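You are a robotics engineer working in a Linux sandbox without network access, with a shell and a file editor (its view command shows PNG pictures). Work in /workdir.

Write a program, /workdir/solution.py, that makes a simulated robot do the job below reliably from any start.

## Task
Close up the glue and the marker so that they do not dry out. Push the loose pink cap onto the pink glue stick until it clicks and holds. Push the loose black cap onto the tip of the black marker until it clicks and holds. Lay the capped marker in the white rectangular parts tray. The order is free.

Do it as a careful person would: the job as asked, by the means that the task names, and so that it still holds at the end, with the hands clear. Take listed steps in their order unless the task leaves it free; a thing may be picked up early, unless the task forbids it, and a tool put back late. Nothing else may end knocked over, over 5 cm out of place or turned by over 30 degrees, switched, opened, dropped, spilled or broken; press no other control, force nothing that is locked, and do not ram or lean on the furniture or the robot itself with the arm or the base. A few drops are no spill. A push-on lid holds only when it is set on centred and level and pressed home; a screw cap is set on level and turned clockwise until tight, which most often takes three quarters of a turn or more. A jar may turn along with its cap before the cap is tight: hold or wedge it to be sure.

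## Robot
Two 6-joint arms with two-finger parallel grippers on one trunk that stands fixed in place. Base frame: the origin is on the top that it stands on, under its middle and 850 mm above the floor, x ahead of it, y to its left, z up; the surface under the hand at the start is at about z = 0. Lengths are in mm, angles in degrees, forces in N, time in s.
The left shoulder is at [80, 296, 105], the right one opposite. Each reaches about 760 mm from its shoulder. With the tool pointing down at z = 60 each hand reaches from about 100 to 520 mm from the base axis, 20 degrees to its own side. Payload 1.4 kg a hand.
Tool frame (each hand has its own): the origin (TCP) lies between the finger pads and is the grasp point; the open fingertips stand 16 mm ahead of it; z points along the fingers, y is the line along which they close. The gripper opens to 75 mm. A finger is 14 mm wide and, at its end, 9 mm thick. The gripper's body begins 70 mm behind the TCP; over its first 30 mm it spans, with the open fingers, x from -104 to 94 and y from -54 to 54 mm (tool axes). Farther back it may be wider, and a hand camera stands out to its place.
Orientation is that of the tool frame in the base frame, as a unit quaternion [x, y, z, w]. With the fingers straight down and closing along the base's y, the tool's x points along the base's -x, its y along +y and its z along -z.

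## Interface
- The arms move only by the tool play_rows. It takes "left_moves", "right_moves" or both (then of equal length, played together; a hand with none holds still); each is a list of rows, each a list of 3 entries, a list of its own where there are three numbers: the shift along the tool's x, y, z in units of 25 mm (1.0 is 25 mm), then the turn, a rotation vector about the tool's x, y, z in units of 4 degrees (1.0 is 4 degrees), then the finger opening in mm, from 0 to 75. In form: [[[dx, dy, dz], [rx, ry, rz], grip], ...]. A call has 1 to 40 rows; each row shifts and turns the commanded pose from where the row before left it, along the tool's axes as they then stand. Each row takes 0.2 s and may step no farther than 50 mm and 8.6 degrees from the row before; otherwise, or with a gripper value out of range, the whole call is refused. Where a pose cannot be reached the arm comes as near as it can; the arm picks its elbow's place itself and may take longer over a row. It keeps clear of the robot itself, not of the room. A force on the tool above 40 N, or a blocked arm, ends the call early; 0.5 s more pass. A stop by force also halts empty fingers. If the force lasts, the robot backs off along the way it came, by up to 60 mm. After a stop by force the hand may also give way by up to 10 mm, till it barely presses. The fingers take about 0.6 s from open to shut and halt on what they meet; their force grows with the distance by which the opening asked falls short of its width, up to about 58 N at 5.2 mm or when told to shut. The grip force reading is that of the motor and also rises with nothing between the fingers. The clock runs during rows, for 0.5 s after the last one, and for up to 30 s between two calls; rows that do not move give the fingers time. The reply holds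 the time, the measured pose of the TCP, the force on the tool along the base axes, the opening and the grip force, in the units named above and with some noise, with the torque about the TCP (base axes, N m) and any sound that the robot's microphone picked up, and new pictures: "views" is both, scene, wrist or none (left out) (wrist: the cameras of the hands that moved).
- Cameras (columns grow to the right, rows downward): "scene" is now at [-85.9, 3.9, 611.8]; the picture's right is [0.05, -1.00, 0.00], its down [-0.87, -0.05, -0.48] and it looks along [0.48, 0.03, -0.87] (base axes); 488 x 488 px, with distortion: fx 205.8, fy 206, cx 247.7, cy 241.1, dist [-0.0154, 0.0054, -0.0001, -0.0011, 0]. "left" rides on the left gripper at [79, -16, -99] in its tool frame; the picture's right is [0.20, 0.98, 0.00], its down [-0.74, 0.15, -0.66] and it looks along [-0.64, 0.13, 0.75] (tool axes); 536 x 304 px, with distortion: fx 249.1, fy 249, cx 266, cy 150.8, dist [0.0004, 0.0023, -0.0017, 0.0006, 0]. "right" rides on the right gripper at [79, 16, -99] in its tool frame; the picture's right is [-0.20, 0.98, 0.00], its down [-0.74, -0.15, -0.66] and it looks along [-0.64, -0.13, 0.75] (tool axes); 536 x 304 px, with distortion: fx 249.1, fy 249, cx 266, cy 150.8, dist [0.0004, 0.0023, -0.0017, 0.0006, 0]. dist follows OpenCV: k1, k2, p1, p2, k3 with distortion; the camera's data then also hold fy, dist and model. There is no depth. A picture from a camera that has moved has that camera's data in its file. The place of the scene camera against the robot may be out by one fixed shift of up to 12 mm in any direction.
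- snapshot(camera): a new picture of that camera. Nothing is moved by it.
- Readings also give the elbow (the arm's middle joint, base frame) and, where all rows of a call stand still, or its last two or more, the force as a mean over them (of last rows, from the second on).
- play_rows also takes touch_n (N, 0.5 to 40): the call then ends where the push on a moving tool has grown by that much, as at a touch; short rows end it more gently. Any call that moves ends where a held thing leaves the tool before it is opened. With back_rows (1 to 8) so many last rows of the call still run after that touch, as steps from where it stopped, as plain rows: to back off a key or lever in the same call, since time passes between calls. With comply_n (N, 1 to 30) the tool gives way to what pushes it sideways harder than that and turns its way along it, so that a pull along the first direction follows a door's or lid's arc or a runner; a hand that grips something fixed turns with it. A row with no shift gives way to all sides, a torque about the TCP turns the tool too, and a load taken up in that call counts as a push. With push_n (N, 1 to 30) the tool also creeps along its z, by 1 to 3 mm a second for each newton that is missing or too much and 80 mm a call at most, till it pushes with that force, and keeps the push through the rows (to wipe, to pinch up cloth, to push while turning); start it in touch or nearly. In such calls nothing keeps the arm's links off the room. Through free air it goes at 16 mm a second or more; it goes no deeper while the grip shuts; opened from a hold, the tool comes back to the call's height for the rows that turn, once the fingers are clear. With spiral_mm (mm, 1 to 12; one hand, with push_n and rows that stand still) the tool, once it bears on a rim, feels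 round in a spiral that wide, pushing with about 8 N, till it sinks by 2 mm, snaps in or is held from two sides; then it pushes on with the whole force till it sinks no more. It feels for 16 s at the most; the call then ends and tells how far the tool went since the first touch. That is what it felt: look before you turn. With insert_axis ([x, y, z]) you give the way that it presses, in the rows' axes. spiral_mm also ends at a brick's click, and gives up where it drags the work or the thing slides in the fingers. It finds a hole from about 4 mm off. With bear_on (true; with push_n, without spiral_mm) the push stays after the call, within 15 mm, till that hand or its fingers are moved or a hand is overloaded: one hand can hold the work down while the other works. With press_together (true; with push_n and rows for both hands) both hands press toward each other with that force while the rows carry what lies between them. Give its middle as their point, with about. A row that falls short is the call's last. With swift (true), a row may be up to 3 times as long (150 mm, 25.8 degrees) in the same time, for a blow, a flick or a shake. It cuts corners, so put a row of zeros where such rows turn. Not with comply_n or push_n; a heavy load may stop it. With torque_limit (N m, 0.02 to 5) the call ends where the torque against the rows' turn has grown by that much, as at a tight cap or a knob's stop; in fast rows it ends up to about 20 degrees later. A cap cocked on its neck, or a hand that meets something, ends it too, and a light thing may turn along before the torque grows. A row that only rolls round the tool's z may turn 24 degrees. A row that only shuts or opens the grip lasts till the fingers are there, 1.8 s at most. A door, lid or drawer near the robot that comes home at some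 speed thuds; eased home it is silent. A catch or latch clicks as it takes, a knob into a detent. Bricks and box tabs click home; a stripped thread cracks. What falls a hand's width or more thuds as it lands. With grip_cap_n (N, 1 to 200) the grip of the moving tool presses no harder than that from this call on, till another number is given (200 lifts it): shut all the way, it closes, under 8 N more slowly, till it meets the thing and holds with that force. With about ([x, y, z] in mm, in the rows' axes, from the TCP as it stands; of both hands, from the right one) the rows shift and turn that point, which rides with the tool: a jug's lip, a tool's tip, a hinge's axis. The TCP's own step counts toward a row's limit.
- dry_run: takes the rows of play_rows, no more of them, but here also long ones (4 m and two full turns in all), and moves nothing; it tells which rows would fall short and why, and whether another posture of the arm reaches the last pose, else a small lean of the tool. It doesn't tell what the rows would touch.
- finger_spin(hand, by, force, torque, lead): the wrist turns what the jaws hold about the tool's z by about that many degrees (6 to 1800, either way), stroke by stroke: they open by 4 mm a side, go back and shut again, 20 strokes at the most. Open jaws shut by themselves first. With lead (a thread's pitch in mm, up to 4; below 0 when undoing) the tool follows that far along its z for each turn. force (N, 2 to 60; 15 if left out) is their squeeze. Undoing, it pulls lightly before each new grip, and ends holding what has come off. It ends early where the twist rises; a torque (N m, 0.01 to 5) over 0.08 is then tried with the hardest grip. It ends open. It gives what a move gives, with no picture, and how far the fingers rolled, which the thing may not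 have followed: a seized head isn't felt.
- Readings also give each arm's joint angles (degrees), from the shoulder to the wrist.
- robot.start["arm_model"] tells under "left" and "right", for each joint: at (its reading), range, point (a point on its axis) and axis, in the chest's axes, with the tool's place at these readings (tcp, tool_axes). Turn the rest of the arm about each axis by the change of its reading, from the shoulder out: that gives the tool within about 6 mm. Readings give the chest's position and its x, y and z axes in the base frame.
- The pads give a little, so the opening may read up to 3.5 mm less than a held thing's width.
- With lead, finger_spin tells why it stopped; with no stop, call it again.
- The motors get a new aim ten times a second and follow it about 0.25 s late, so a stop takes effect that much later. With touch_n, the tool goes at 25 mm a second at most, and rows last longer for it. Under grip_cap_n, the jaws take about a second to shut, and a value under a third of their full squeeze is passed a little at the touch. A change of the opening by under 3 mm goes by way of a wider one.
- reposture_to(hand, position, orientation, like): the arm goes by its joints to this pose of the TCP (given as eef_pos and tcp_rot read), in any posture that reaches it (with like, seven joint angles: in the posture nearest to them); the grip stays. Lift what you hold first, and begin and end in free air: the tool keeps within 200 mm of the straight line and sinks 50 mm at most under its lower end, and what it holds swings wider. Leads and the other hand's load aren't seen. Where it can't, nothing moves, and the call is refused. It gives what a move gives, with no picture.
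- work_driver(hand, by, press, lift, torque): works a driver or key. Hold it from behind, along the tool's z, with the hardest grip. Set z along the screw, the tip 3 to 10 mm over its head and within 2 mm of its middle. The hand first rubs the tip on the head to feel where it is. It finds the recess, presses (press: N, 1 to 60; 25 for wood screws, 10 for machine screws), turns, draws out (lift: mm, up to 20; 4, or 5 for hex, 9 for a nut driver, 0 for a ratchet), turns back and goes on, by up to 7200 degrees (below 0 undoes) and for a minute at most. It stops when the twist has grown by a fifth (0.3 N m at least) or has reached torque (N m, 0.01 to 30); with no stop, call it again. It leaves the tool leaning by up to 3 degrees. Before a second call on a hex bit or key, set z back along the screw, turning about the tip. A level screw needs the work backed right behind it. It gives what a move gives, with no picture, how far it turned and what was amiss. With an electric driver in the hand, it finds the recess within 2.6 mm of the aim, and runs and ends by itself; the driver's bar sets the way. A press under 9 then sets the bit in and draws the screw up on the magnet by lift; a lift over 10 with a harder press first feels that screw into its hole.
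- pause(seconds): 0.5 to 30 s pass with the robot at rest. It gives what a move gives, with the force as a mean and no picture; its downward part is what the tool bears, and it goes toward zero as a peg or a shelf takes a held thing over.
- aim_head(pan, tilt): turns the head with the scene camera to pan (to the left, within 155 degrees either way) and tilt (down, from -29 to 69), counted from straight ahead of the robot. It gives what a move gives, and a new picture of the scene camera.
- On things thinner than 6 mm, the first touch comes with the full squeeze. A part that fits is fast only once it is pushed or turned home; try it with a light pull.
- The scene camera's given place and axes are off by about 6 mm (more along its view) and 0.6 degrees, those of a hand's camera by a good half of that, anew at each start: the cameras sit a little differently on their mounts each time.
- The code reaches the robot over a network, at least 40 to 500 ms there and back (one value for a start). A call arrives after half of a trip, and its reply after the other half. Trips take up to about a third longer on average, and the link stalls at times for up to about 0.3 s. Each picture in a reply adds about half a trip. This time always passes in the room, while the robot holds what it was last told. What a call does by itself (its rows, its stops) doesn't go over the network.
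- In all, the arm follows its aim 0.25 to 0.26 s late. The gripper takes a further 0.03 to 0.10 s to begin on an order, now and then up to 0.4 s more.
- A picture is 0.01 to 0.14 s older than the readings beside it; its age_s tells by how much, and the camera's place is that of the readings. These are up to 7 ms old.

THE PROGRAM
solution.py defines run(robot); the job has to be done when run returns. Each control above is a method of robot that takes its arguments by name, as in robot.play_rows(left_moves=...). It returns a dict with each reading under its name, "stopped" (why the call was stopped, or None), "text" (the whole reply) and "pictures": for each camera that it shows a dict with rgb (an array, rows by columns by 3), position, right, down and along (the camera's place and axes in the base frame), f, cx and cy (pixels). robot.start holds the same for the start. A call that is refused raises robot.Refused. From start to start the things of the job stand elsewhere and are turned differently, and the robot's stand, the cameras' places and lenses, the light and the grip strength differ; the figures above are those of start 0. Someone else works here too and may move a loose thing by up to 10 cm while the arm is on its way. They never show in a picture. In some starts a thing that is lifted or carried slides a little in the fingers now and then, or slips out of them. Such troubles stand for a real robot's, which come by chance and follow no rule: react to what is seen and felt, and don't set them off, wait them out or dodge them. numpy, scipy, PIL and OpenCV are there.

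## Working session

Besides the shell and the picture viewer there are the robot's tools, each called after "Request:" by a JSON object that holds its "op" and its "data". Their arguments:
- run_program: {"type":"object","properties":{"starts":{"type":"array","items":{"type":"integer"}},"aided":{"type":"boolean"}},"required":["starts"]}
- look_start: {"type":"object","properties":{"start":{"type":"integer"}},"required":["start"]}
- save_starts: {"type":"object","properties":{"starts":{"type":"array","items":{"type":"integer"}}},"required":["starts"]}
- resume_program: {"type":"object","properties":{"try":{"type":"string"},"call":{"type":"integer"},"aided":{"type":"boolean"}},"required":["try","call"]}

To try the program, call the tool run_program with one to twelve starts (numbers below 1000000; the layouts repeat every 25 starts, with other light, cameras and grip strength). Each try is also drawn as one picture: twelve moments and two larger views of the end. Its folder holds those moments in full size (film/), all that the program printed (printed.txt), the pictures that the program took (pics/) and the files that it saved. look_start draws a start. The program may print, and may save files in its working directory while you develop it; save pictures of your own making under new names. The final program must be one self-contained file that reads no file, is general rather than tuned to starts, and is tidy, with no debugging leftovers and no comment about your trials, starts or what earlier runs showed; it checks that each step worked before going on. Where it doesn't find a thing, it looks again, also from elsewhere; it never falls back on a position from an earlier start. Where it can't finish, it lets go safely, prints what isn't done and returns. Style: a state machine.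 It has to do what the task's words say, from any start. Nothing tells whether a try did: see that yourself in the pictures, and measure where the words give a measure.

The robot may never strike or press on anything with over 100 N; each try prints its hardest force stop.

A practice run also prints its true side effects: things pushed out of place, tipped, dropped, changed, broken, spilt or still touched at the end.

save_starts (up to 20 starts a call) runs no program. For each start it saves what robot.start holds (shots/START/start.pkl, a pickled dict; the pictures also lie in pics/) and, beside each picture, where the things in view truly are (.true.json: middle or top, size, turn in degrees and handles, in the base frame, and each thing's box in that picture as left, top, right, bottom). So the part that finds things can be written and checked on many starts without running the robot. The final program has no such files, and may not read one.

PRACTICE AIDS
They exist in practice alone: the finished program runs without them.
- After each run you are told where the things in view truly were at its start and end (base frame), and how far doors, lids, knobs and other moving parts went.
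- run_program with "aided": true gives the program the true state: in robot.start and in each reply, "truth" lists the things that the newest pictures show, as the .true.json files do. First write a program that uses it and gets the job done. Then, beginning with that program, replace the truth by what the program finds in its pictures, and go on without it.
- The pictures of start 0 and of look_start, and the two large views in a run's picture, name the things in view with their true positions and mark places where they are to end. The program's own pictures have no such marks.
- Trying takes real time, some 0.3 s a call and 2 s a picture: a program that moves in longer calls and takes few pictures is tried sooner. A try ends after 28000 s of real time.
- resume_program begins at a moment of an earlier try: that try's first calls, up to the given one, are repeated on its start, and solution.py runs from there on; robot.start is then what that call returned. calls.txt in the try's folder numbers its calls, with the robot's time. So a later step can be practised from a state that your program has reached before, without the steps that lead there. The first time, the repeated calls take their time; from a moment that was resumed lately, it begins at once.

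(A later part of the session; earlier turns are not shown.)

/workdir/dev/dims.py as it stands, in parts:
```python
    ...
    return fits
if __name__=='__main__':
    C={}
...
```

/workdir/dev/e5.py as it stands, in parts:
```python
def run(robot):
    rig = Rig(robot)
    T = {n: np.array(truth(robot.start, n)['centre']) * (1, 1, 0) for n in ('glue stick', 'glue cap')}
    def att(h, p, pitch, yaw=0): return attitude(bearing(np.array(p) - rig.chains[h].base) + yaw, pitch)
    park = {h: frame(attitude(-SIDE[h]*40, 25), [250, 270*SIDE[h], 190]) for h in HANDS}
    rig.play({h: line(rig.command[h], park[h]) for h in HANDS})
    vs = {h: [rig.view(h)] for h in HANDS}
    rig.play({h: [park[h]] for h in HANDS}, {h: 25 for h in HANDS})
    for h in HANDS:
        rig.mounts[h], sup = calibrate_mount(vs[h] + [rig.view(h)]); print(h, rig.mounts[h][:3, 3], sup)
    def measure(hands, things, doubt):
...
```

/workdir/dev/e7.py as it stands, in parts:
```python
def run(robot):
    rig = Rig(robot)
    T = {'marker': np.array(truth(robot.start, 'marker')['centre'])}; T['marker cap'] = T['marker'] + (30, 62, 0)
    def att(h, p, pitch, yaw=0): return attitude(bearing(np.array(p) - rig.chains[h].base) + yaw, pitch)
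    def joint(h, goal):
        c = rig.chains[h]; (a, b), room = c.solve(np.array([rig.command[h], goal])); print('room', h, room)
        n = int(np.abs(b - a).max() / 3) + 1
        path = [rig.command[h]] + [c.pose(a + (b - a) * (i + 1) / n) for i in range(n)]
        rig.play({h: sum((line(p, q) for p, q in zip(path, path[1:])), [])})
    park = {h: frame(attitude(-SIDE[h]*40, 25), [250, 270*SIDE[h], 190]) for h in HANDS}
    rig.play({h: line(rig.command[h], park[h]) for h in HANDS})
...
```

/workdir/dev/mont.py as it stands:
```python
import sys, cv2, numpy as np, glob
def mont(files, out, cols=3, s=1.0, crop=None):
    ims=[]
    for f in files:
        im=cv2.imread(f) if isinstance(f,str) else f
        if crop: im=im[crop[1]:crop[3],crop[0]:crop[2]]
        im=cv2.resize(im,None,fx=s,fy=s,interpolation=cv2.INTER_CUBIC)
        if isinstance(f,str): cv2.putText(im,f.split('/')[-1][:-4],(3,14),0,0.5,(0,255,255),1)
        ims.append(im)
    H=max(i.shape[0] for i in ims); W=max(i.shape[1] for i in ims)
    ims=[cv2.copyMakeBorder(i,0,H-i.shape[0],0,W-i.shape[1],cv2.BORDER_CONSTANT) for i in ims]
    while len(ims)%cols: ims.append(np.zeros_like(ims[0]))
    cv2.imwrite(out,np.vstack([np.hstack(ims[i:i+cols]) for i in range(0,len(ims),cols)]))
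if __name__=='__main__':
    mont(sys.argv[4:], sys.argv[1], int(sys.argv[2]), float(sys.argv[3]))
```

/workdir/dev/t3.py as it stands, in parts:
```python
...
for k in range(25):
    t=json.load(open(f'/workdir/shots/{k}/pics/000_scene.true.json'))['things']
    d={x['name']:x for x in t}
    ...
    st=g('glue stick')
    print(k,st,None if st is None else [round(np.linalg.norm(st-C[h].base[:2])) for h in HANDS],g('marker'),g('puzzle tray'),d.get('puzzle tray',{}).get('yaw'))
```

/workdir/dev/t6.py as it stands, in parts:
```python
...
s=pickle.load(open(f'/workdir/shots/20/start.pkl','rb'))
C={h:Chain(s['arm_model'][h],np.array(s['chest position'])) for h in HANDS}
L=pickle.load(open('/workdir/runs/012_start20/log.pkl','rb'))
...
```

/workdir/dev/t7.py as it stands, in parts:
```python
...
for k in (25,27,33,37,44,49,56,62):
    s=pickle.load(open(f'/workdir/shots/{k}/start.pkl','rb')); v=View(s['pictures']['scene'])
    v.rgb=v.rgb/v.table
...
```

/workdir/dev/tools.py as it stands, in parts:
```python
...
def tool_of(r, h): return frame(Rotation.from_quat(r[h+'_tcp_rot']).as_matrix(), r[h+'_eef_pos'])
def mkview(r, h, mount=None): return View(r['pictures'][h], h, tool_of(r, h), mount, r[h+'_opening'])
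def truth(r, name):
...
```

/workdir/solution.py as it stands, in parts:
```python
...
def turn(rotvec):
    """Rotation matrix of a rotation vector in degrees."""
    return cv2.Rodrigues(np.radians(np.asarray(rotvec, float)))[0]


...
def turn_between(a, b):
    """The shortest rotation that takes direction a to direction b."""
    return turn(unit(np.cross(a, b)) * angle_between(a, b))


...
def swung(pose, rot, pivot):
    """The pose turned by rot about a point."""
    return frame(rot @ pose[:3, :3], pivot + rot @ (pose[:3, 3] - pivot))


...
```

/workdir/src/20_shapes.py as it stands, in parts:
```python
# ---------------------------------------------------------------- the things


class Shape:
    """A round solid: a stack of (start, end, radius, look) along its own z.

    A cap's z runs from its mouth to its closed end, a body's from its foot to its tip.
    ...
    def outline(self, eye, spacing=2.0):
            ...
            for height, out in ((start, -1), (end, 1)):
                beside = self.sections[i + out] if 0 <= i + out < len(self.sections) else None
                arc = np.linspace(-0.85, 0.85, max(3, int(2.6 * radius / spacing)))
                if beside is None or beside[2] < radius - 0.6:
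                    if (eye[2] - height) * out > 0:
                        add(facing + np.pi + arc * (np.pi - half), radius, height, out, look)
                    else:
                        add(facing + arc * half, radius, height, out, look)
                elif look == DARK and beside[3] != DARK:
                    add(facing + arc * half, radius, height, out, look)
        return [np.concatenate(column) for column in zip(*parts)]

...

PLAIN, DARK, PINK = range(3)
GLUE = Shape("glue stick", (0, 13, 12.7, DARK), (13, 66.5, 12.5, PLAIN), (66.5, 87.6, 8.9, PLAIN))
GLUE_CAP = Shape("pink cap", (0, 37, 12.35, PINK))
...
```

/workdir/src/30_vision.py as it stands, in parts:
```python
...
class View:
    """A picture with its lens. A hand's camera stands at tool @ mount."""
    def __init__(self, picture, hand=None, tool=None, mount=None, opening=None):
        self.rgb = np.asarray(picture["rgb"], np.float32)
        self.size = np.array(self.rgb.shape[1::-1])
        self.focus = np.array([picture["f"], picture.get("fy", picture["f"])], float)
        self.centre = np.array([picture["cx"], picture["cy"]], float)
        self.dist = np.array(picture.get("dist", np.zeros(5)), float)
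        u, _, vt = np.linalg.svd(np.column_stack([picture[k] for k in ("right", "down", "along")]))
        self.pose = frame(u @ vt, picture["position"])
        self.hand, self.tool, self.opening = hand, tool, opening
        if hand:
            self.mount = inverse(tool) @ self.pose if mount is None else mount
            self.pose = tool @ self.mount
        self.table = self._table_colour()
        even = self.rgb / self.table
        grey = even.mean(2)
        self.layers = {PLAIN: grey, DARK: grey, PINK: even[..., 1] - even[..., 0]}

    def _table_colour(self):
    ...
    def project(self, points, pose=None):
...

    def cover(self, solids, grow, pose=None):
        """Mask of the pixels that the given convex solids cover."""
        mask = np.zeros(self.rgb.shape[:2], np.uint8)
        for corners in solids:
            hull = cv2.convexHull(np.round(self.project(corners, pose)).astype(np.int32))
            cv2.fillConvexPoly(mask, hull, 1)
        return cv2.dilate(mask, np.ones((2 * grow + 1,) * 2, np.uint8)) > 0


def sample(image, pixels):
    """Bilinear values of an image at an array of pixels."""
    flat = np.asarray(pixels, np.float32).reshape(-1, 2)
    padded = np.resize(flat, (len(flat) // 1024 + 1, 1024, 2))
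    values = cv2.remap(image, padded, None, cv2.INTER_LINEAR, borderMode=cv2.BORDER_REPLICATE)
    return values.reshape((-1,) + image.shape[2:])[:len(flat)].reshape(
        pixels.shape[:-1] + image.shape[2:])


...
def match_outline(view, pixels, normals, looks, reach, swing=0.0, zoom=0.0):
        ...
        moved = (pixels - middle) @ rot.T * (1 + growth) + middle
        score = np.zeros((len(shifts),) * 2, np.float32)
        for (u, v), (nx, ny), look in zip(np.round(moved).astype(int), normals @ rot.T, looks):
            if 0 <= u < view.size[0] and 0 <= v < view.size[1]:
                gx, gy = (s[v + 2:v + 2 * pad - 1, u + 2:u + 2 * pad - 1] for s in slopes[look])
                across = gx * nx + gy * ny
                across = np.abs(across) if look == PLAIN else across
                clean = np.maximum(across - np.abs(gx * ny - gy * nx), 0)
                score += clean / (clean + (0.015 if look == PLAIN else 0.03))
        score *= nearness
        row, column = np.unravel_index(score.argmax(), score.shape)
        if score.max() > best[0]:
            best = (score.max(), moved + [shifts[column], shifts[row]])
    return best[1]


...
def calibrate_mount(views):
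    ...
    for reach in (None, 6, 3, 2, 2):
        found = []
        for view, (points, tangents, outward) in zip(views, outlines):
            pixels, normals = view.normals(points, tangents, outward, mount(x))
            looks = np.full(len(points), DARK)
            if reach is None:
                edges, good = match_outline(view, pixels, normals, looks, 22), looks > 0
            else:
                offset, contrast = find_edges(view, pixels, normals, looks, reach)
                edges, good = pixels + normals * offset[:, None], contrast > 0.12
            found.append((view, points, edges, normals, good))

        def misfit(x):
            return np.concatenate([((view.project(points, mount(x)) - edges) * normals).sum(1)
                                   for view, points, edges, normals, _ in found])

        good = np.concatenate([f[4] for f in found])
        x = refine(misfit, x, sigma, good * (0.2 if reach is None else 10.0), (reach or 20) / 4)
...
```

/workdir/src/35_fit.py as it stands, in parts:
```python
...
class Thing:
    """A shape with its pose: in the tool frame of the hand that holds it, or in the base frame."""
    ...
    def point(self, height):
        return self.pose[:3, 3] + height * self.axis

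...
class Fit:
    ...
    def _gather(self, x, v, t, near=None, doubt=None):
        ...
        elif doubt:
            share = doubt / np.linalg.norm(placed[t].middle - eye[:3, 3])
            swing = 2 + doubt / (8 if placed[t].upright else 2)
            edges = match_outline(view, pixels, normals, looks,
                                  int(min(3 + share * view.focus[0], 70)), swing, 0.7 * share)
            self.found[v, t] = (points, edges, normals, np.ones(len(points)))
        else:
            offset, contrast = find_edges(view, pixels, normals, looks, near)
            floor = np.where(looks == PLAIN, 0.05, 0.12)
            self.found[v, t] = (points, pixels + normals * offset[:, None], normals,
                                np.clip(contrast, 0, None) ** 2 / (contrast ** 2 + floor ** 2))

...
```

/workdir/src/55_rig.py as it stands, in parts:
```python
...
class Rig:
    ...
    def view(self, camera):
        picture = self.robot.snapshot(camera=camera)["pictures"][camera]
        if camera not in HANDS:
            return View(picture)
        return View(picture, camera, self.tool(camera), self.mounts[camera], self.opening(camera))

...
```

View /tmp/m.png

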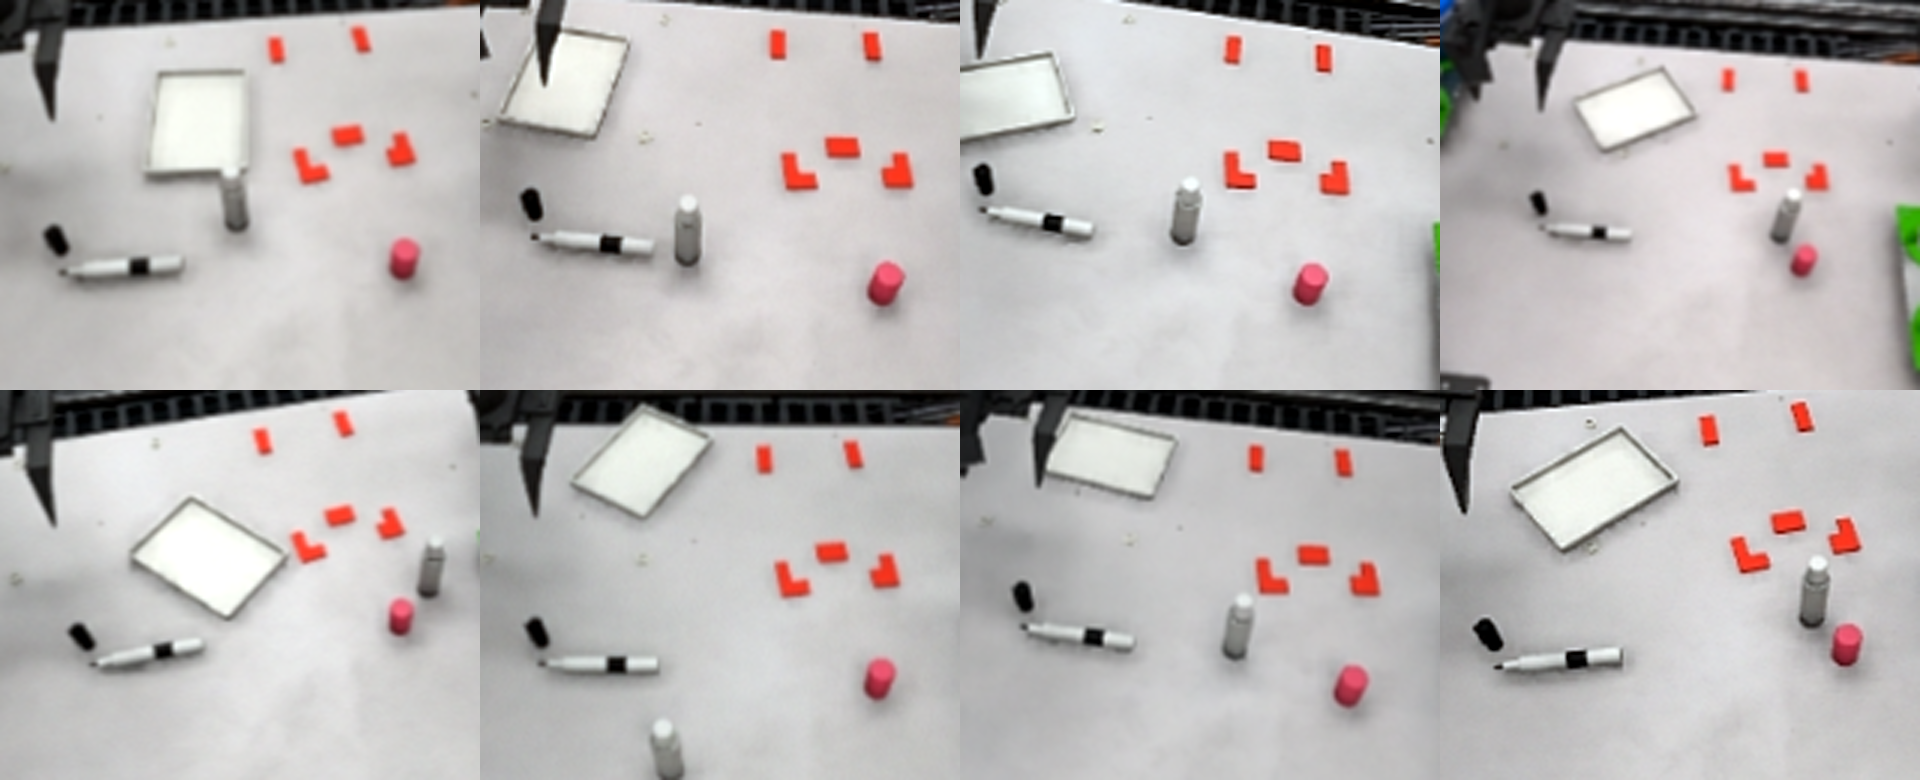

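```bash
cd /workdir && cat > src/00_head.py <<'E'
"""Cap the glue stick and the marker, and lay the capped marker in the parts tray.

The head camera finds the things. The hand cameras then measure them against the fingers, by
fitting their outlines, and steer each grasp and each cap. Lengths are in mm, angles in degrees.
"""

import itertools

import cv2
import numpy as np
from scipy.ndimage import distance_transform_edt
from scipy.spatial import cKDTree
from scipy.spatial.transform import Rotation

E
cat > src/10_geometry.py <<'E'
# ---------------------------------------------------------------- geometry
# Poses are 4 x 4 matrices. Most helpers also take stacks of poses, vectors or angles.

X, Y, Z = np.eye(3)
HANDS = ("left", "right")
OTHER = {"left": "right", "right": "left"}
SIDE = {"left": 1.0, "right": -1.0}


def norm(v):
    return np.linalg.norm(v, axis=-1)


def unit(v):
    return v / (norm(v)[..., None] + 1e-12)


def dot(a, b):
    return (a * b).sum(-1)


def times(numbers, v):
    return np.asarray(numbers, float)[..., None] * v


def across(v, axis):
    """The part of v that is square to a unit axis."""
    return v - times(dot(v, axis), axis)


def turn(rotvec):
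    """Rotation matrix of a rotation vector in degrees."""
    rotvec = np.radians(np.asarray(rotvec, float))
    if rotvec.ndim == 1:
        return cv2.Rodrigues(rotvec)[0]
    return Rotation.from_rotvec(rotvec).as_matrix()


def about(axis, degrees):
    return turn(times(degrees, axis))


def turn_vector(rot):
    return Rotation.from_matrix(rot).as_rotvec(degrees=True)


def angle_between(a, b):
    return np.degrees(np.arctan2(norm(np.cross(a, b)), dot(a, b)))


def turn_between(a, b):
    """The shortest rotation that takes direction a to direction b."""
    return about(unit(np.cross(a, b)), angle_between(a, b))


def heading(degrees):
    return times(np.cos(np.radians(degrees)), X) + times(np.sin(np.radians(degrees)), Y)


def bearing(v):
    return np.degrees(np.arctan2(v[..., 1], v[..., 0]))


def frame(rot, pos):
    pose = np.zeros(np.broadcast_shapes(np.shape(rot)[:-2], np.shape(pos)[:-1]) + (4, 4))
    pose[..., :3, :3], pose[..., :3, 3], pose[..., 3, 3] = rot, pos, 1
    return pose


def offset(shift):
    return frame(np.eye(3), shift)


def axis_frame(axis, pos, toward=(0.1, 0.3, 0.9)):
    """A pose whose z is the given axis and whose x leans to the given side."""
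    x = unit(across(np.asarray(toward, float), axis))
    return frame(np.stack([x, np.cross(axis, x), axis], -1), pos)


def inverse(pose):
    return np.linalg.inv(pose)


def carry(pose, points):
    """One point, or a list of points, moved by each pose."""
    points = np.asarray(points, float)
    moved = points @ np.swapaxes(pose[..., :3, :3], -1, -2)
    return moved + (pose[..., :3, 3] if points.ndim == 1 else pose[..., None, :3, 3])


def pinned(rot, point, place):
    """The pose with this rotation that brings one of its points to a place."""
    return frame(rot, place - rot @ np.asarray(point, float))


def shifted(pose, shift):
    return offset(shift) @ pose


def swung(pose, rot, pivot):
    """The pose turned by rot about a point."""
    return pinned(rot, pivot, pivot) @ pose


def between(a, b, share):
    rot = turn(share * turn_vector(b[:3, :3] @ a[:3, :3].T))
    return frame(rot @ a[:3, :3], a[:3, 3] + share * (b[:3, 3] - a[:3, 3]))


E
python - <<'E'
p='src/20_shapes.py'; s=open(p).read()
s=s.replace('''# ---------------------------------------------------------------- the things

''','''# ---------------------------------------------------------------- the things

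# How a surface looks: white or grey, dark, pink, or lighter than what lies beside it.
PLAIN, DARK, PINK, LIGHT = range(4)

''')
s=s.replace("elif look == DARK and beside[3] != DARK:","elif look != PLAIN and beside[3] != look:")
s=s[:s.index("PLAIN, DARK, PINK = range(3)")]
s=s.rstrip('\n')+'''

    def surface(self):
        """A coarse set of points on the solid."""
        return np.array([heading(angle) * radius + height * Z
                         for start, end, radius, _ in self.sections
                         for height in np.linspace(start, end, int((end - start) / 15) + 2)
                         for angle in range(0, 360, 90)])


class Tray:
    """A flat open box, with its x along its length and its origin under its middle."""

    name, length = "tray", 12.0
    OUTER, INNER, FLOOR = np.array([75.0, 55.0]), np.array([71.0, 51.0]), 4.0

    def outline(self, _eye):
        """The inner and outer edges of the top of the rim."""
        parts = []
        for (half, out), way, sign in itertools.product(((self.OUTER, 1), (self.INNER, -1)),
                                                        (0, 1), (1, -1)):
            side, along = sign * np.eye(3)[way], np.eye(3)[1 - way]
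            for step in np.arange(6 - self.INNER[1 - way], self.INNER[1 - way] - 5, 5):
                parts.append((side * half[way] + along * step + self.length * Z,
                              along, side * out, LIGHT))
        return [np.array(column) for column in zip(*parts)]

    def hides(self, _eye, points, _grow=0.0):
        return np.zeros(len(points), bool)

    def distance(self, points):
        beyond = np.abs(points) - (*self.OUTER, self.length)
        return norm(beyond.clip(0)) + beyond.max(-1).clip(None, 0)


GLUE = Shape("glue stick", (0, 13, 12.7, DARK), (13, 66.5, 12.5, PLAIN), (66.5, 87.6, 8.9, PLAIN))
GLUE_CAP = Shape("pink cap", (0, 37, 12.35, PINK))
CLOSED_GLUE = Shape("capped glue stick", *GLUE.sections[:2], (66.5, 103.5, 12.35, PINK))
MARKER = Shape("marker", (0, 30.2, 7.7, PLAIN), (30.2, 50.1, 7.8, DARK), (50.1, 93, 7.7, PLAIN),
               (93, 108.1, 3.95, PLAIN), (108.1, 117, 1.8, DARK))
MARKER_CAP = Shape("black cap", (0, 35, 7.6, DARK))
CLOSED_MARKER = Shape("capped marker", *MARKER.sections[:3], (93, 128, 7.6, DARK))
TRAY = Tray()


'''
open(p,'w').write(s)
p='src/30_vision.py'; s=open(p).read()
s=s.replace('''        even = self.rgb / self.table
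        grey = even.mean(2)
        self.layers = {PLAIN: grey, DARK: grey, PINK: even[..., 1] - even[..., 0]}
''','''        self.even = self.rgb / self.table
        grey = self.even.mean(2)
        self.layers = {PLAIN: grey, DARK: grey, LIGHT: -grey,
                       PINK: self.even[..., 1] - self.even[..., 0]}
''')
s=s.replace("(0.015 if look == PLAIN else 0.03)","(0.015 if look in (PLAIN, LIGHT) else 0.03)")
old=s[s.index("    def cover("):s.index("def sample")]
s=s.replace(old,'''    def covered(self, balls):
        """Mask of the pixels that balls (x, y, z, radius) cover."""
        mask = np.zeros(self.rgb.shape[:2], np.uint8)
        depths = carry(inverse(self.pose), balls[:, :3])[:, 2]
        for (u, v), radius, depth in zip(self.project(balls[:, :3]), balls[:, 3], depths):
            if depth > 20:
                cv2.circle(mask, (int(u), int(v)), int(self.focus[0] * radius / depth + 1), 1, -1)
        return mask > 0


''')
s=s.replace("offset, contrast = find_edges","shift, contrast = find_edges").replace("normals * offset[:, None], contrast","normals * shift[:, None], contrast")
open(p,'w').write(s)
p='src/35_fit.py'; s=open(p).read()
s=s.replace("offset, contrast = find_edges","shift, contrast = find_edges").replace("normals * offset[:, None]","normals * shift[:, None]")
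s=s.replace("np.where(looks == PLAIN, 0.05, 0.12)","np.where(np.isin(looks, (PLAIN, LIGHT)), 0.05, 0.12)")
s=s.replace("return self.pose[:3, 3] + height * self.axis","return self.pose[:3, 3] + times(height, self.axis)")
open(p,'w').write(s)
E
cat > src/40_find.py <<'E'
# ---------------------------------------------------------------- finding things on the table

CELL = 3.0
GROUND = np.stack(np.meshgrid(np.arange(30, 700, CELL), np.arange(-480, 480, CELL), [8.0],
                              indexing="ij"), -1)[:, :, 0]
COLOUR = {PLAIN: (1.0, 1.0, 1.0), DARK: (0.2, 0.2, 0.2), PINK: (1.3, 0.38, 0.6)}


def unlike(seen, expected):
    """From 0 to 1, how much two colours differ; both are relative to the table's."""
    red, green, blue = np.moveaxis(seen - expected, -1, 0)
    return np.minimum(np.sqrt(((red + green + blue) / 1.2) ** 2 + ((red - green) / 0.7) ** 2
                              + ((blue - green) / 0.28) ** 2), 1.0)


class Sight:
    """A picture of the table, searched for things. hidden marks the pixels that show the robot."""

    def __init__(self, view, hidden):
        self.view, self.eye = view, view.pose[:3, 3]
        pixels = view.project(GROUND)
        self.open = view.inside(pixels) & (sample(hidden.astype(np.float32), pixels) < 0.5)
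        plan = sample(view.even, pixels)
        table = self.open & (plan.mean(2) > 0.6) & (np.ptp(plan, axis=2) < 0.2)
        weight = table[..., None].astype(np.float32)
        self.level = ((cv2.blur(plan * weight, (61, 61)) + 0.02)
                      / (cv2.blur(weight, (61, 61))[..., None] + 0.02))
        self.plan = plan / self.level

    def find(self, shape):
        """Likely poses of a shape as (merit, thing), the best first; a merit of 1 is perfect."""
        if shape is TRAY:
            return self._find_tray()
        start, end, _, look = max((s for s in shape.sections if s[3] != PLAIN),
                                  key=lambda s: (s[3] == PINK, s[1] - s[0]))
        key = (start + end) / 2
        found = []
        for cell in self._blobs(look):
            for upright in (True, False):
                height = key if upright else shape.radius
                ray = GROUND[cell] - self.eye
                place = self.eye + ray * (height - self.eye[2]) / ray[2]
                best = np.zeros(3)
                for shifts, yaws in (((-4, 0, 4), np.arange(0, 360, 8)), ((-4, -2, 0, 2, 4), (-3, 0, 3))):
                    trials = best + list(itertools.product(shifts, shifts, [0] if upright else yaws))
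                    axes = np.tile(Z, (len(trials), 1)) if upright else heading(trials[:, 2])
                    feet = place + trials * (1, 1, 0) - key * axes
                    merit = self._merit(shape, feet, axes, self.level[cell])
                    i = merit.argmax()
                    best = trials[i]
                found.append((merit[i], Thing(shape, axis_frame(axes[i], feet[i]))))
        return sorted(found, key=lambda entry: -entry[0])

    def _blobs(self, look):
        """Cells at the middle of small dark or pink patches."""
        red, green, blue = np.moveaxis(self.plan, -1, 0)
        if look == PINK:
            mark = np.minimum(red - green, 4 * (blue - green)).clip(0, 1)
        else:
            mark = (1 - self.plan.max(2)).clip(0, 1)
        near = cv2.GaussianBlur(mark, (0, 0), 1.8)
        far = cv2.GaussianBlur(mark, (0, 0), 7)
        peak = (near - far) * self.open * (far < 0.4)
        cells = np.argwhere((peak >= cv2.dilate(peak, np.ones((5, 5)))) & (peak > 0.1))
        return sorted(map(tuple, cells), key=lambda cell: far[cell] - peak[cell])[:30]

    def _merit(self, shape, feet, axes, level):
        """How well the colours on and round the shape fit, for each foot and axis."""
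        ray = unit(self.eye - feet - shape.length / 2 * axes)
        front = unit(across(ray, axes))
        side = np.cross(axes, front)
        on, expected, weights, beside = [], [], [], []
        for start, end, radius, look in shape.sections:
            count = int((end - start) / 8) + 1
            for height in start + (np.arange(count) + 0.5) * (end - start) / count:
                centre = feet + height * axes
                beside += [centre + sign * (radius + 6) * side for sign in (1, -1)]
                for angle in np.radians((-45, 0, 45) if radius > 5 else (0,)):
                    normal = front * np.cos(angle) + side * np.sin(angle)
                    shade = np.interp(normal[:, 2], (-1, 0, 1), (0.3, 0.68, 1.1))
                    on.append(centre + radius * normal)
                    expected.append(times(shade ** (0.5 if look == PINK else 1), np.array(COLOUR[look])))
                    weights.append(count ** -0.5)
        onward, facing = unit(across(axes, ray)), np.abs(dot(axes, ray))
        for height, sign, section in ((0, -1, 0), (shape.length, 1, -1)):
            reach = sign * (6 + facing * shape.sections[section][2])
            beside += [feet + height * axes + times(reach, onward) + slide * side for slide in (-4, 4)]
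        on, beside = (sample(self.view.even, self.view.project(p)) / level for p in (on, beside))
        expected, weights = np.array(expected), np.array(weights)
        gain = weights @ (unlike(on, 1.0) - unlike(on, expected)) / (weights @ unlike(expected, 1.0))
        return gain - (unlike(beside, 0.97) ** 2).mean(0)

    def _find_tray(self):
        """The tray shows as a thin dark rectangle round a light floor."""
        grey = self.plan.mean(2)
        lines = cv2.morphologyEx(grey, cv2.MORPH_BLACKHAT, np.ones((5, 5))).clip(0, 0.2) * 5
        floor = ((grey > 0.97) & (np.ptp(self.plan, axis=2) < 0.2)).astype(np.float32)
        cells = (np.indices((67, 67, 1)).transpose(1, 2, 3, 0)[:, :, 0] - (33, 33, 0)) * CELL
        best = (-1.0, None)
        for yaw in range(0, 180, 3):
            beyond = (np.abs(cells @ about(Z, yaw))[..., :2] - (Tray.OUTER + Tray.INNER) / 2).max(2)
            rim, inside = np.exp(-0.5 * (beyond / 2.5) ** 2), 1.0 * (beyond < -8)
            merit = (cv2.filter2D(lines * self.open, -1, rim / rim.sum())
                     * cv2.filter2D(floor, -1, inside / inside.sum()))
            cell = np.unravel_index(merit.argmax(), merit.shape)
            if merit[cell] > best[0]:
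                best = (merit[cell], Thing(TRAY, frame(about(Z, yaw), GROUND[cell] * (1, 1, 0))))
        return [best]


E
cat > src/50_arm.py <<'E'
# ---------------------------------------------------------------- arms

DOWN = np.diag([-1.0, 1.0, -1.0])
STIFFNESS = np.array([300.0, 300.0, 300.0, 22.0, 12.0, 12.0])  # of the joints, N m per radian


def attitude(yaw, pitch=0.0, lean=0.0):
    """Fingers down, camera at the back as seen along yaw; pitch tips the fingers forward."""
    return about(Z, yaw) @ about(-Y, pitch) @ about(X, lean) @ DOWN


def spin(axis, radians):
    return Rotation.from_rotvec(np.outer(radians, axis))


def angle_about(axis, a, b):
    return np.arctan2(np.cross(a, b) @ axis, dot(a, b) - (a @ axis) * (b @ axis))


def with_radius(points, radius):
    return np.concatenate([points, np.full(np.shape(points)[:-1] + (1,), radius)], -1)


class Chain:
    """Kinematics of one arm: a base joint, three parallel joints, a tilt and a roll."""

    def __init__(self, model, chest):
        used = [i for i, (low, high) in enumerate(model["range"]) if high > low]
        self.zero = np.array(model["at"], float)[used]
        self.range = np.array(model["range"], float)[used]
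        self.points = np.array(model["point"], float)[used] + chest
        self.axes = unit(np.array(model["axis"], float)[used])
        u, _, vt = np.linalg.svd(np.array(model["tool_axes"], float).T)
        self.home = frame(u @ vt, np.array(model["tcp"]) + chest)
        self.base = self.points[0] * (1, 1, 0)

    def _moves(self, angles):
        """How each link has moved from where the model shows it."""
        moves = [np.eye(4)]
        for point, axis, angle in zip(self.points, self.axes, np.transpose(angles - self.zero)):
            moves.append(moves[-1] @ pinned(about(axis, angle), point, point))
        return moves[1:]

    def pose(self, angles):
        return self._moves(angles)[-1] @ self.home

    def balls(self, angles):
        """Balls (x, y, z, radius) that fill the upper arm, the forearm and the wrist."""
        _, shoulder, elbow, wrist, tilt, _ = map(carry, self._moves(angles), self.points)
        centres = [a + share * (b - a) for a, b in ((shoulder, elbow), (elbow, wrist))
                   for share in (0.25, 0.5, 0.75, 1.0)]
        return with_radius(np.stack(centres + [tilt], -2), 52.0)

    def braced(self, pose, point, force):
        """The command under which the soft joints stay at pose and push with a force (N).

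        The force and the point where it acts are given in the tool frame.
        """
        angles = self.solve(pose)[0][0]
        place, push = carry(pose, point), pose[:3, :3] @ force
        torques = [np.cross(move[:3, :3] @ axis, (place - carry(move, at)) / 1000) @ push
                   for move, axis, at in zip(self._moves(angles), self.axes, self.points)]
        return pose @ inverse(self.pose(angles)) @ self.pose(angles + np.degrees(torques / STIFFNESS))

    def solve(self, poses):
        """Joint angles for each pose, and the degrees left to the nearest joint limit."""
        move = np.reshape(poses, (-1, 4, 4)) @ inverse(self.home)
        base, shoulder, elbow, wrist, tilt_point, roll_point = self.points
        up, side, _, _, tilt_axis, roll_axis = self.axes
        cross = roll_point + roll_axis * ((tilt_point - roll_point) @ roll_axis)
        goal = carry(move, cross)
        swing = angle_about(up, cross - base, goal - base)
        goal = spin(up, -swing).apply(goal - base) + base
        rest = spin(up, -swing) * Rotation.from_matrix(move[:, :3, :3])
        pointing = rest.apply(roll_axis)
        sense = np.sign(np.cross(tilt_axis, roll_axis) @ side)
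        tilt = sense * (np.arcsin((pointing @ side).clip(-1, 1)) - np.arcsin(roll_axis @ side))
        pitch = angle_about(side, spin(tilt_axis, tilt).apply(roll_axis), pointing)
        roll = angle_about(roll_axis, side,
                           (spin(tilt_axis, -tilt) * spin(side, -pitch) * rest).apply(side))
        span = goal - spin(side, pitch).apply(cross - wrist) - shoulder
        upper, fore = elbow - shoulder, wrist - elbow
        cosine = (dot(span, span) - upper @ upper - fore @ fore) / (2 * norm(upper) * norm(fore))
        bent = angle_about(side, upper, fore)
        bend = np.sign(bent) * np.arccos(cosine.clip(-1, 1)) - bent
        lift = angle_about(side, upper + spin(side, bend).apply(fore), span)
        angles = self.zero + np.degrees([swing, lift, bend, pitch - lift - bend, tilt, roll]).T
        middle = self.range.mean(1)
        angles = (angles - middle + 180) % 360 - 180 + middle
        room = np.minimum(angles - self.range[:, 0], self.range[:, 1] - angles).min(1)
        straight = np.degrees(np.arccos(cosine.clip(-1, 1))) - 60 * (cosine - 1).clip(0)
        return angles, np.minimum(room, straight - 15)


def hand_points(hand, opening):
    """Points on the outside of a hand, in its tool frame."""
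    points = []
    for z in (17, 10, 2, -8, -20, -34, -48, -62):
        far = np.interp(z, (-62, -45, -20, 17), (-100, -60, -34, -8))
        thick = np.interp(z, (-50, -11, 17), (25, 9, 5))
        for x in np.linspace(7, far, int((7 - far) / 16) + 2):
            out = opening / 2 + thick * (1 if z > -12 else max(0.4, 1 + x / 100))
            points += [(x, s * y, z) for s in (1, -1) for y in (opening / 2, out)]
    points += itertools.product(np.linspace(-104, 12, 7), np.linspace(-54, 54, 7), [-66])
    points += itertools.product(np.linspace(-104, 12, 4), np.linspace(-54, 54, 4), [-95])
    for x, y, z in itertools.product((62, 79, 96), (-18, 0, 18), (-84, -118)):
        points.append((x, y - 16 * SIDE[hand], z))
    points += [(x, -16 * SIDE[hand], -122) for x in (0, 20, 40)]
    for angle, z in itertools.product(range(0, 360, 45), (-125, -160, -195)):
        points.append(heading(angle) * 36 + (-44, 0, z))
    return np.array(points, float)


E
cat > dev/t8.py <<'E'
from tools import *
def robot_balls(s):
    out=[]
    for h in HANDS:
        c=Chain(s['arm_model'][h],np.array(s['chest position'])); T=tool_of(s,h)
        out+=[c.balls(c.solve(T)[0][0]),with_radius(carry(T,hand_points(h,75)),14)]
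    return np.vstack(out)
if __name__=='__main__':
  for k in range(int(sys.argv[1]),int(sys.argv[2])):
    s=pickle.load(open(f'/workdir/shots/{k}/start.pkl','rb')); v=View(s['pictures']['scene'])
    T={x['name']:x for x in json.load(open(f'/workdir/shots/{k}/pics/000_scene.true.json'))['things']}
    t0=time.time(); S=Sight(v,v.covered(robot_balls(s))); o=f'{k:2d}'
    for sh,n in ((GLUE,'glue stick'),(GLUE_CAP,'glue cap'),(MARKER,'marker'),(MARKER_CAP,'marker cap'),(TRAY,'puzzle tray')):
        f=S.find(sh)
        if n not in T: o+=f' | -  {f[0][0]:.2f}'; continue
        c=np.array(T[n]['centre']); good=[(m,t) for m,t in f if norm(t.middle-c)<25 and (t.upright==(sh is not MARKER)) and (sh is not MARKER or t.axis[1]>.9)]
        bad=[(m,t) for m,t in f if norm(t.middle-c)>=25]; twin=[(m,t) for m,t in f if norm(t.middle-c)<25 and not any(t is g[1] for g in good)]
        if not good: o+=f' | MISS {f[0][0]:.2f}'; continue
        e=norm(good[0][1].middle-c)
        o+=f' | {good[0][0]:.2f} {e:2.0f}'
        if sh is TRAY: o+=f" y{(bearing(good[0][1].pose[:3,0])-T[n]['yaw']+90)%180-90:.0f}"
        else: o+=f' b{bad[0][0] if bad else -1:5.2f} t{twin[0][0] if twin else -1:5.2f}'
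    print(o,round(time.time()-t0,1))
E
python dev/t8.py 25 45
```

```text
25 | 0.54  7 b 0.41 t-1.00 | 0.23 10 b-1.00 t 0.04 | 0.49  6 b 0.35 t-1.00 | 0.76  9 b 0.52 t 0.68 | 0.38  7 y-1 2.9
26 | 0.46  9 b 0.40 t-1.00 | -  0.34 | 0.64  9 b 0.29 t-0.26 | 0.81 10 b 0.66 t 0.72 | -  0.70 2.1
27 | 0.57  8 b 0.39 t-1.00 | 0.32 21 b-1.00 t 0.08 | 0.64  7 b 0.49 t-1.00 | 0.84 11 b 0.55 t 0.74 | 0.45  4 y0 2.3
28 | 0.50  9 b 0.38 t-1.00 | 0.35  9 b-1.00 t 0.08 | 0.60  7 b 0.26 t-0.15 | 0.79  2 b 0.50 t 0.72 | 0.54 14 y1 2.2
29 | 0.57 11 b 0.45 t-1.00 | 0.34 15 b-1.00 t 0.07 | 0.55 11 b 0.36 t-0.23 | 0.79  8 b 0.49 t 0.74 | -  0.61 2.2
30 | 0.48  8 b 0.49 t-1.00 | 0.31  5 b-1.00 t 0.08 | 0.63 10 b 0.26 t-0.19 | 0.82  8 b 0.46 t 0.72 | 0.71 15 y1 2.2
31 | 0.66  8 b 0.43 t-1.00 | 0.20 17 b-1.00 t 0.03 | 0.49  8 b 0.48 t-0.19 | 0.78 12 b 0.55 t 0.72 | 0.58  5 y-2 2.1
32 | 0.57 17 b 0.40 t-1.00 | 0.25 17 b-1.00 t 0.02 | 0.50 16 b 0.44 t-0.17 | 0.78 16 b 0.54 t 0.75 | 0.24 19 y-1 2.4
33 | 0.61  9 b 0.40 t-1.00 | -  0.27 | 0.62 13 b 0.35 t-0.23 | 0.84 16 b 0.62 t 0.80 | 0.55 10 y0 2.7
34 | 0.59 11 b 0.42 t-1.00 | -  0.20 | 0.56 12 b 0.37 t-0.17 | 0.67 12 b 0.65 t 0.68 | 0.59 13 y0 2.3
35 | 0.44  9 b 0.43 t-1.00 | -  0.28 | 0.58 13 b 0.26 t-0.10 | 0.75 17 b 0.39 t 0.71 | -  0.45 2.2
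36 | 0.56 13 b 0.41 t-1.00 | -  0.26 | 0.58 13 b 0.40 t-0.18 | -  0.74 | -  0.58 2.5
37 | 0.54  8 b 0.33 t-1.00 | 0.20 11 b-1.00 t-0.01 | 0.40  5 b 0.34 t-0.21 | 0.65 10 b 0.36 t 0.63 | 0.71  6 y0 2.6
38 | 0.56  2 b 0.43 t-1.00 | 0.31 13 b-1.00 t 0.06 | 0.55  0 b 0.32 t-0.26 | 0.77  4 b 0.52 t 0.68 | 0.39  6 y1 2.6
39 | 0.57 12 b 0.44 t-1.00 | -  0.27 | 0.57  9 b 0.43 t-0.15 | -  0.82 | -  0.79 2.8
40 | 0.49 10 b 0.37 t-1.00 | 0.21 19 b-1.00 t-0.01 | 0.50  9 b 0.33 t-0.18 | 0.76 15 b 0.53 t 0.76 | 0.52 11 y0 2.4
41 | 0.61  5 b 0.44 t-1.00 | -  0.23 | 0.66  5 b 0.42 t-0.22 | 0.85  4 b 0.61 t 0.77 | 0.67 12 y-1 2.4
42 | 0.58 11 b 0.39 t-1.00 | -  0.25 | 0.49 13 b 0.45 t-0.26 | 0.60 14 b 0.45 t 0.61 | 0.77 13 y0 2.7
43 | 0.50  7 b 0.38 t-1.00 | 0.32 13 b-1.00 t 0.07 | 0.56  6 b 0.34 t-0.25 | 0.78  6 b 0.52 t 0.76 | 0.37 11 y-3 2.5
44 | 0.54  5 b 0.40 t-1.00 | 0.18 14 b-1.00 t-0.10 | 0.44  8 b 0.40 t-0.18 | 0.73 12 b 0.41 t 0.73 | 0.80  4 y0 2.4
```

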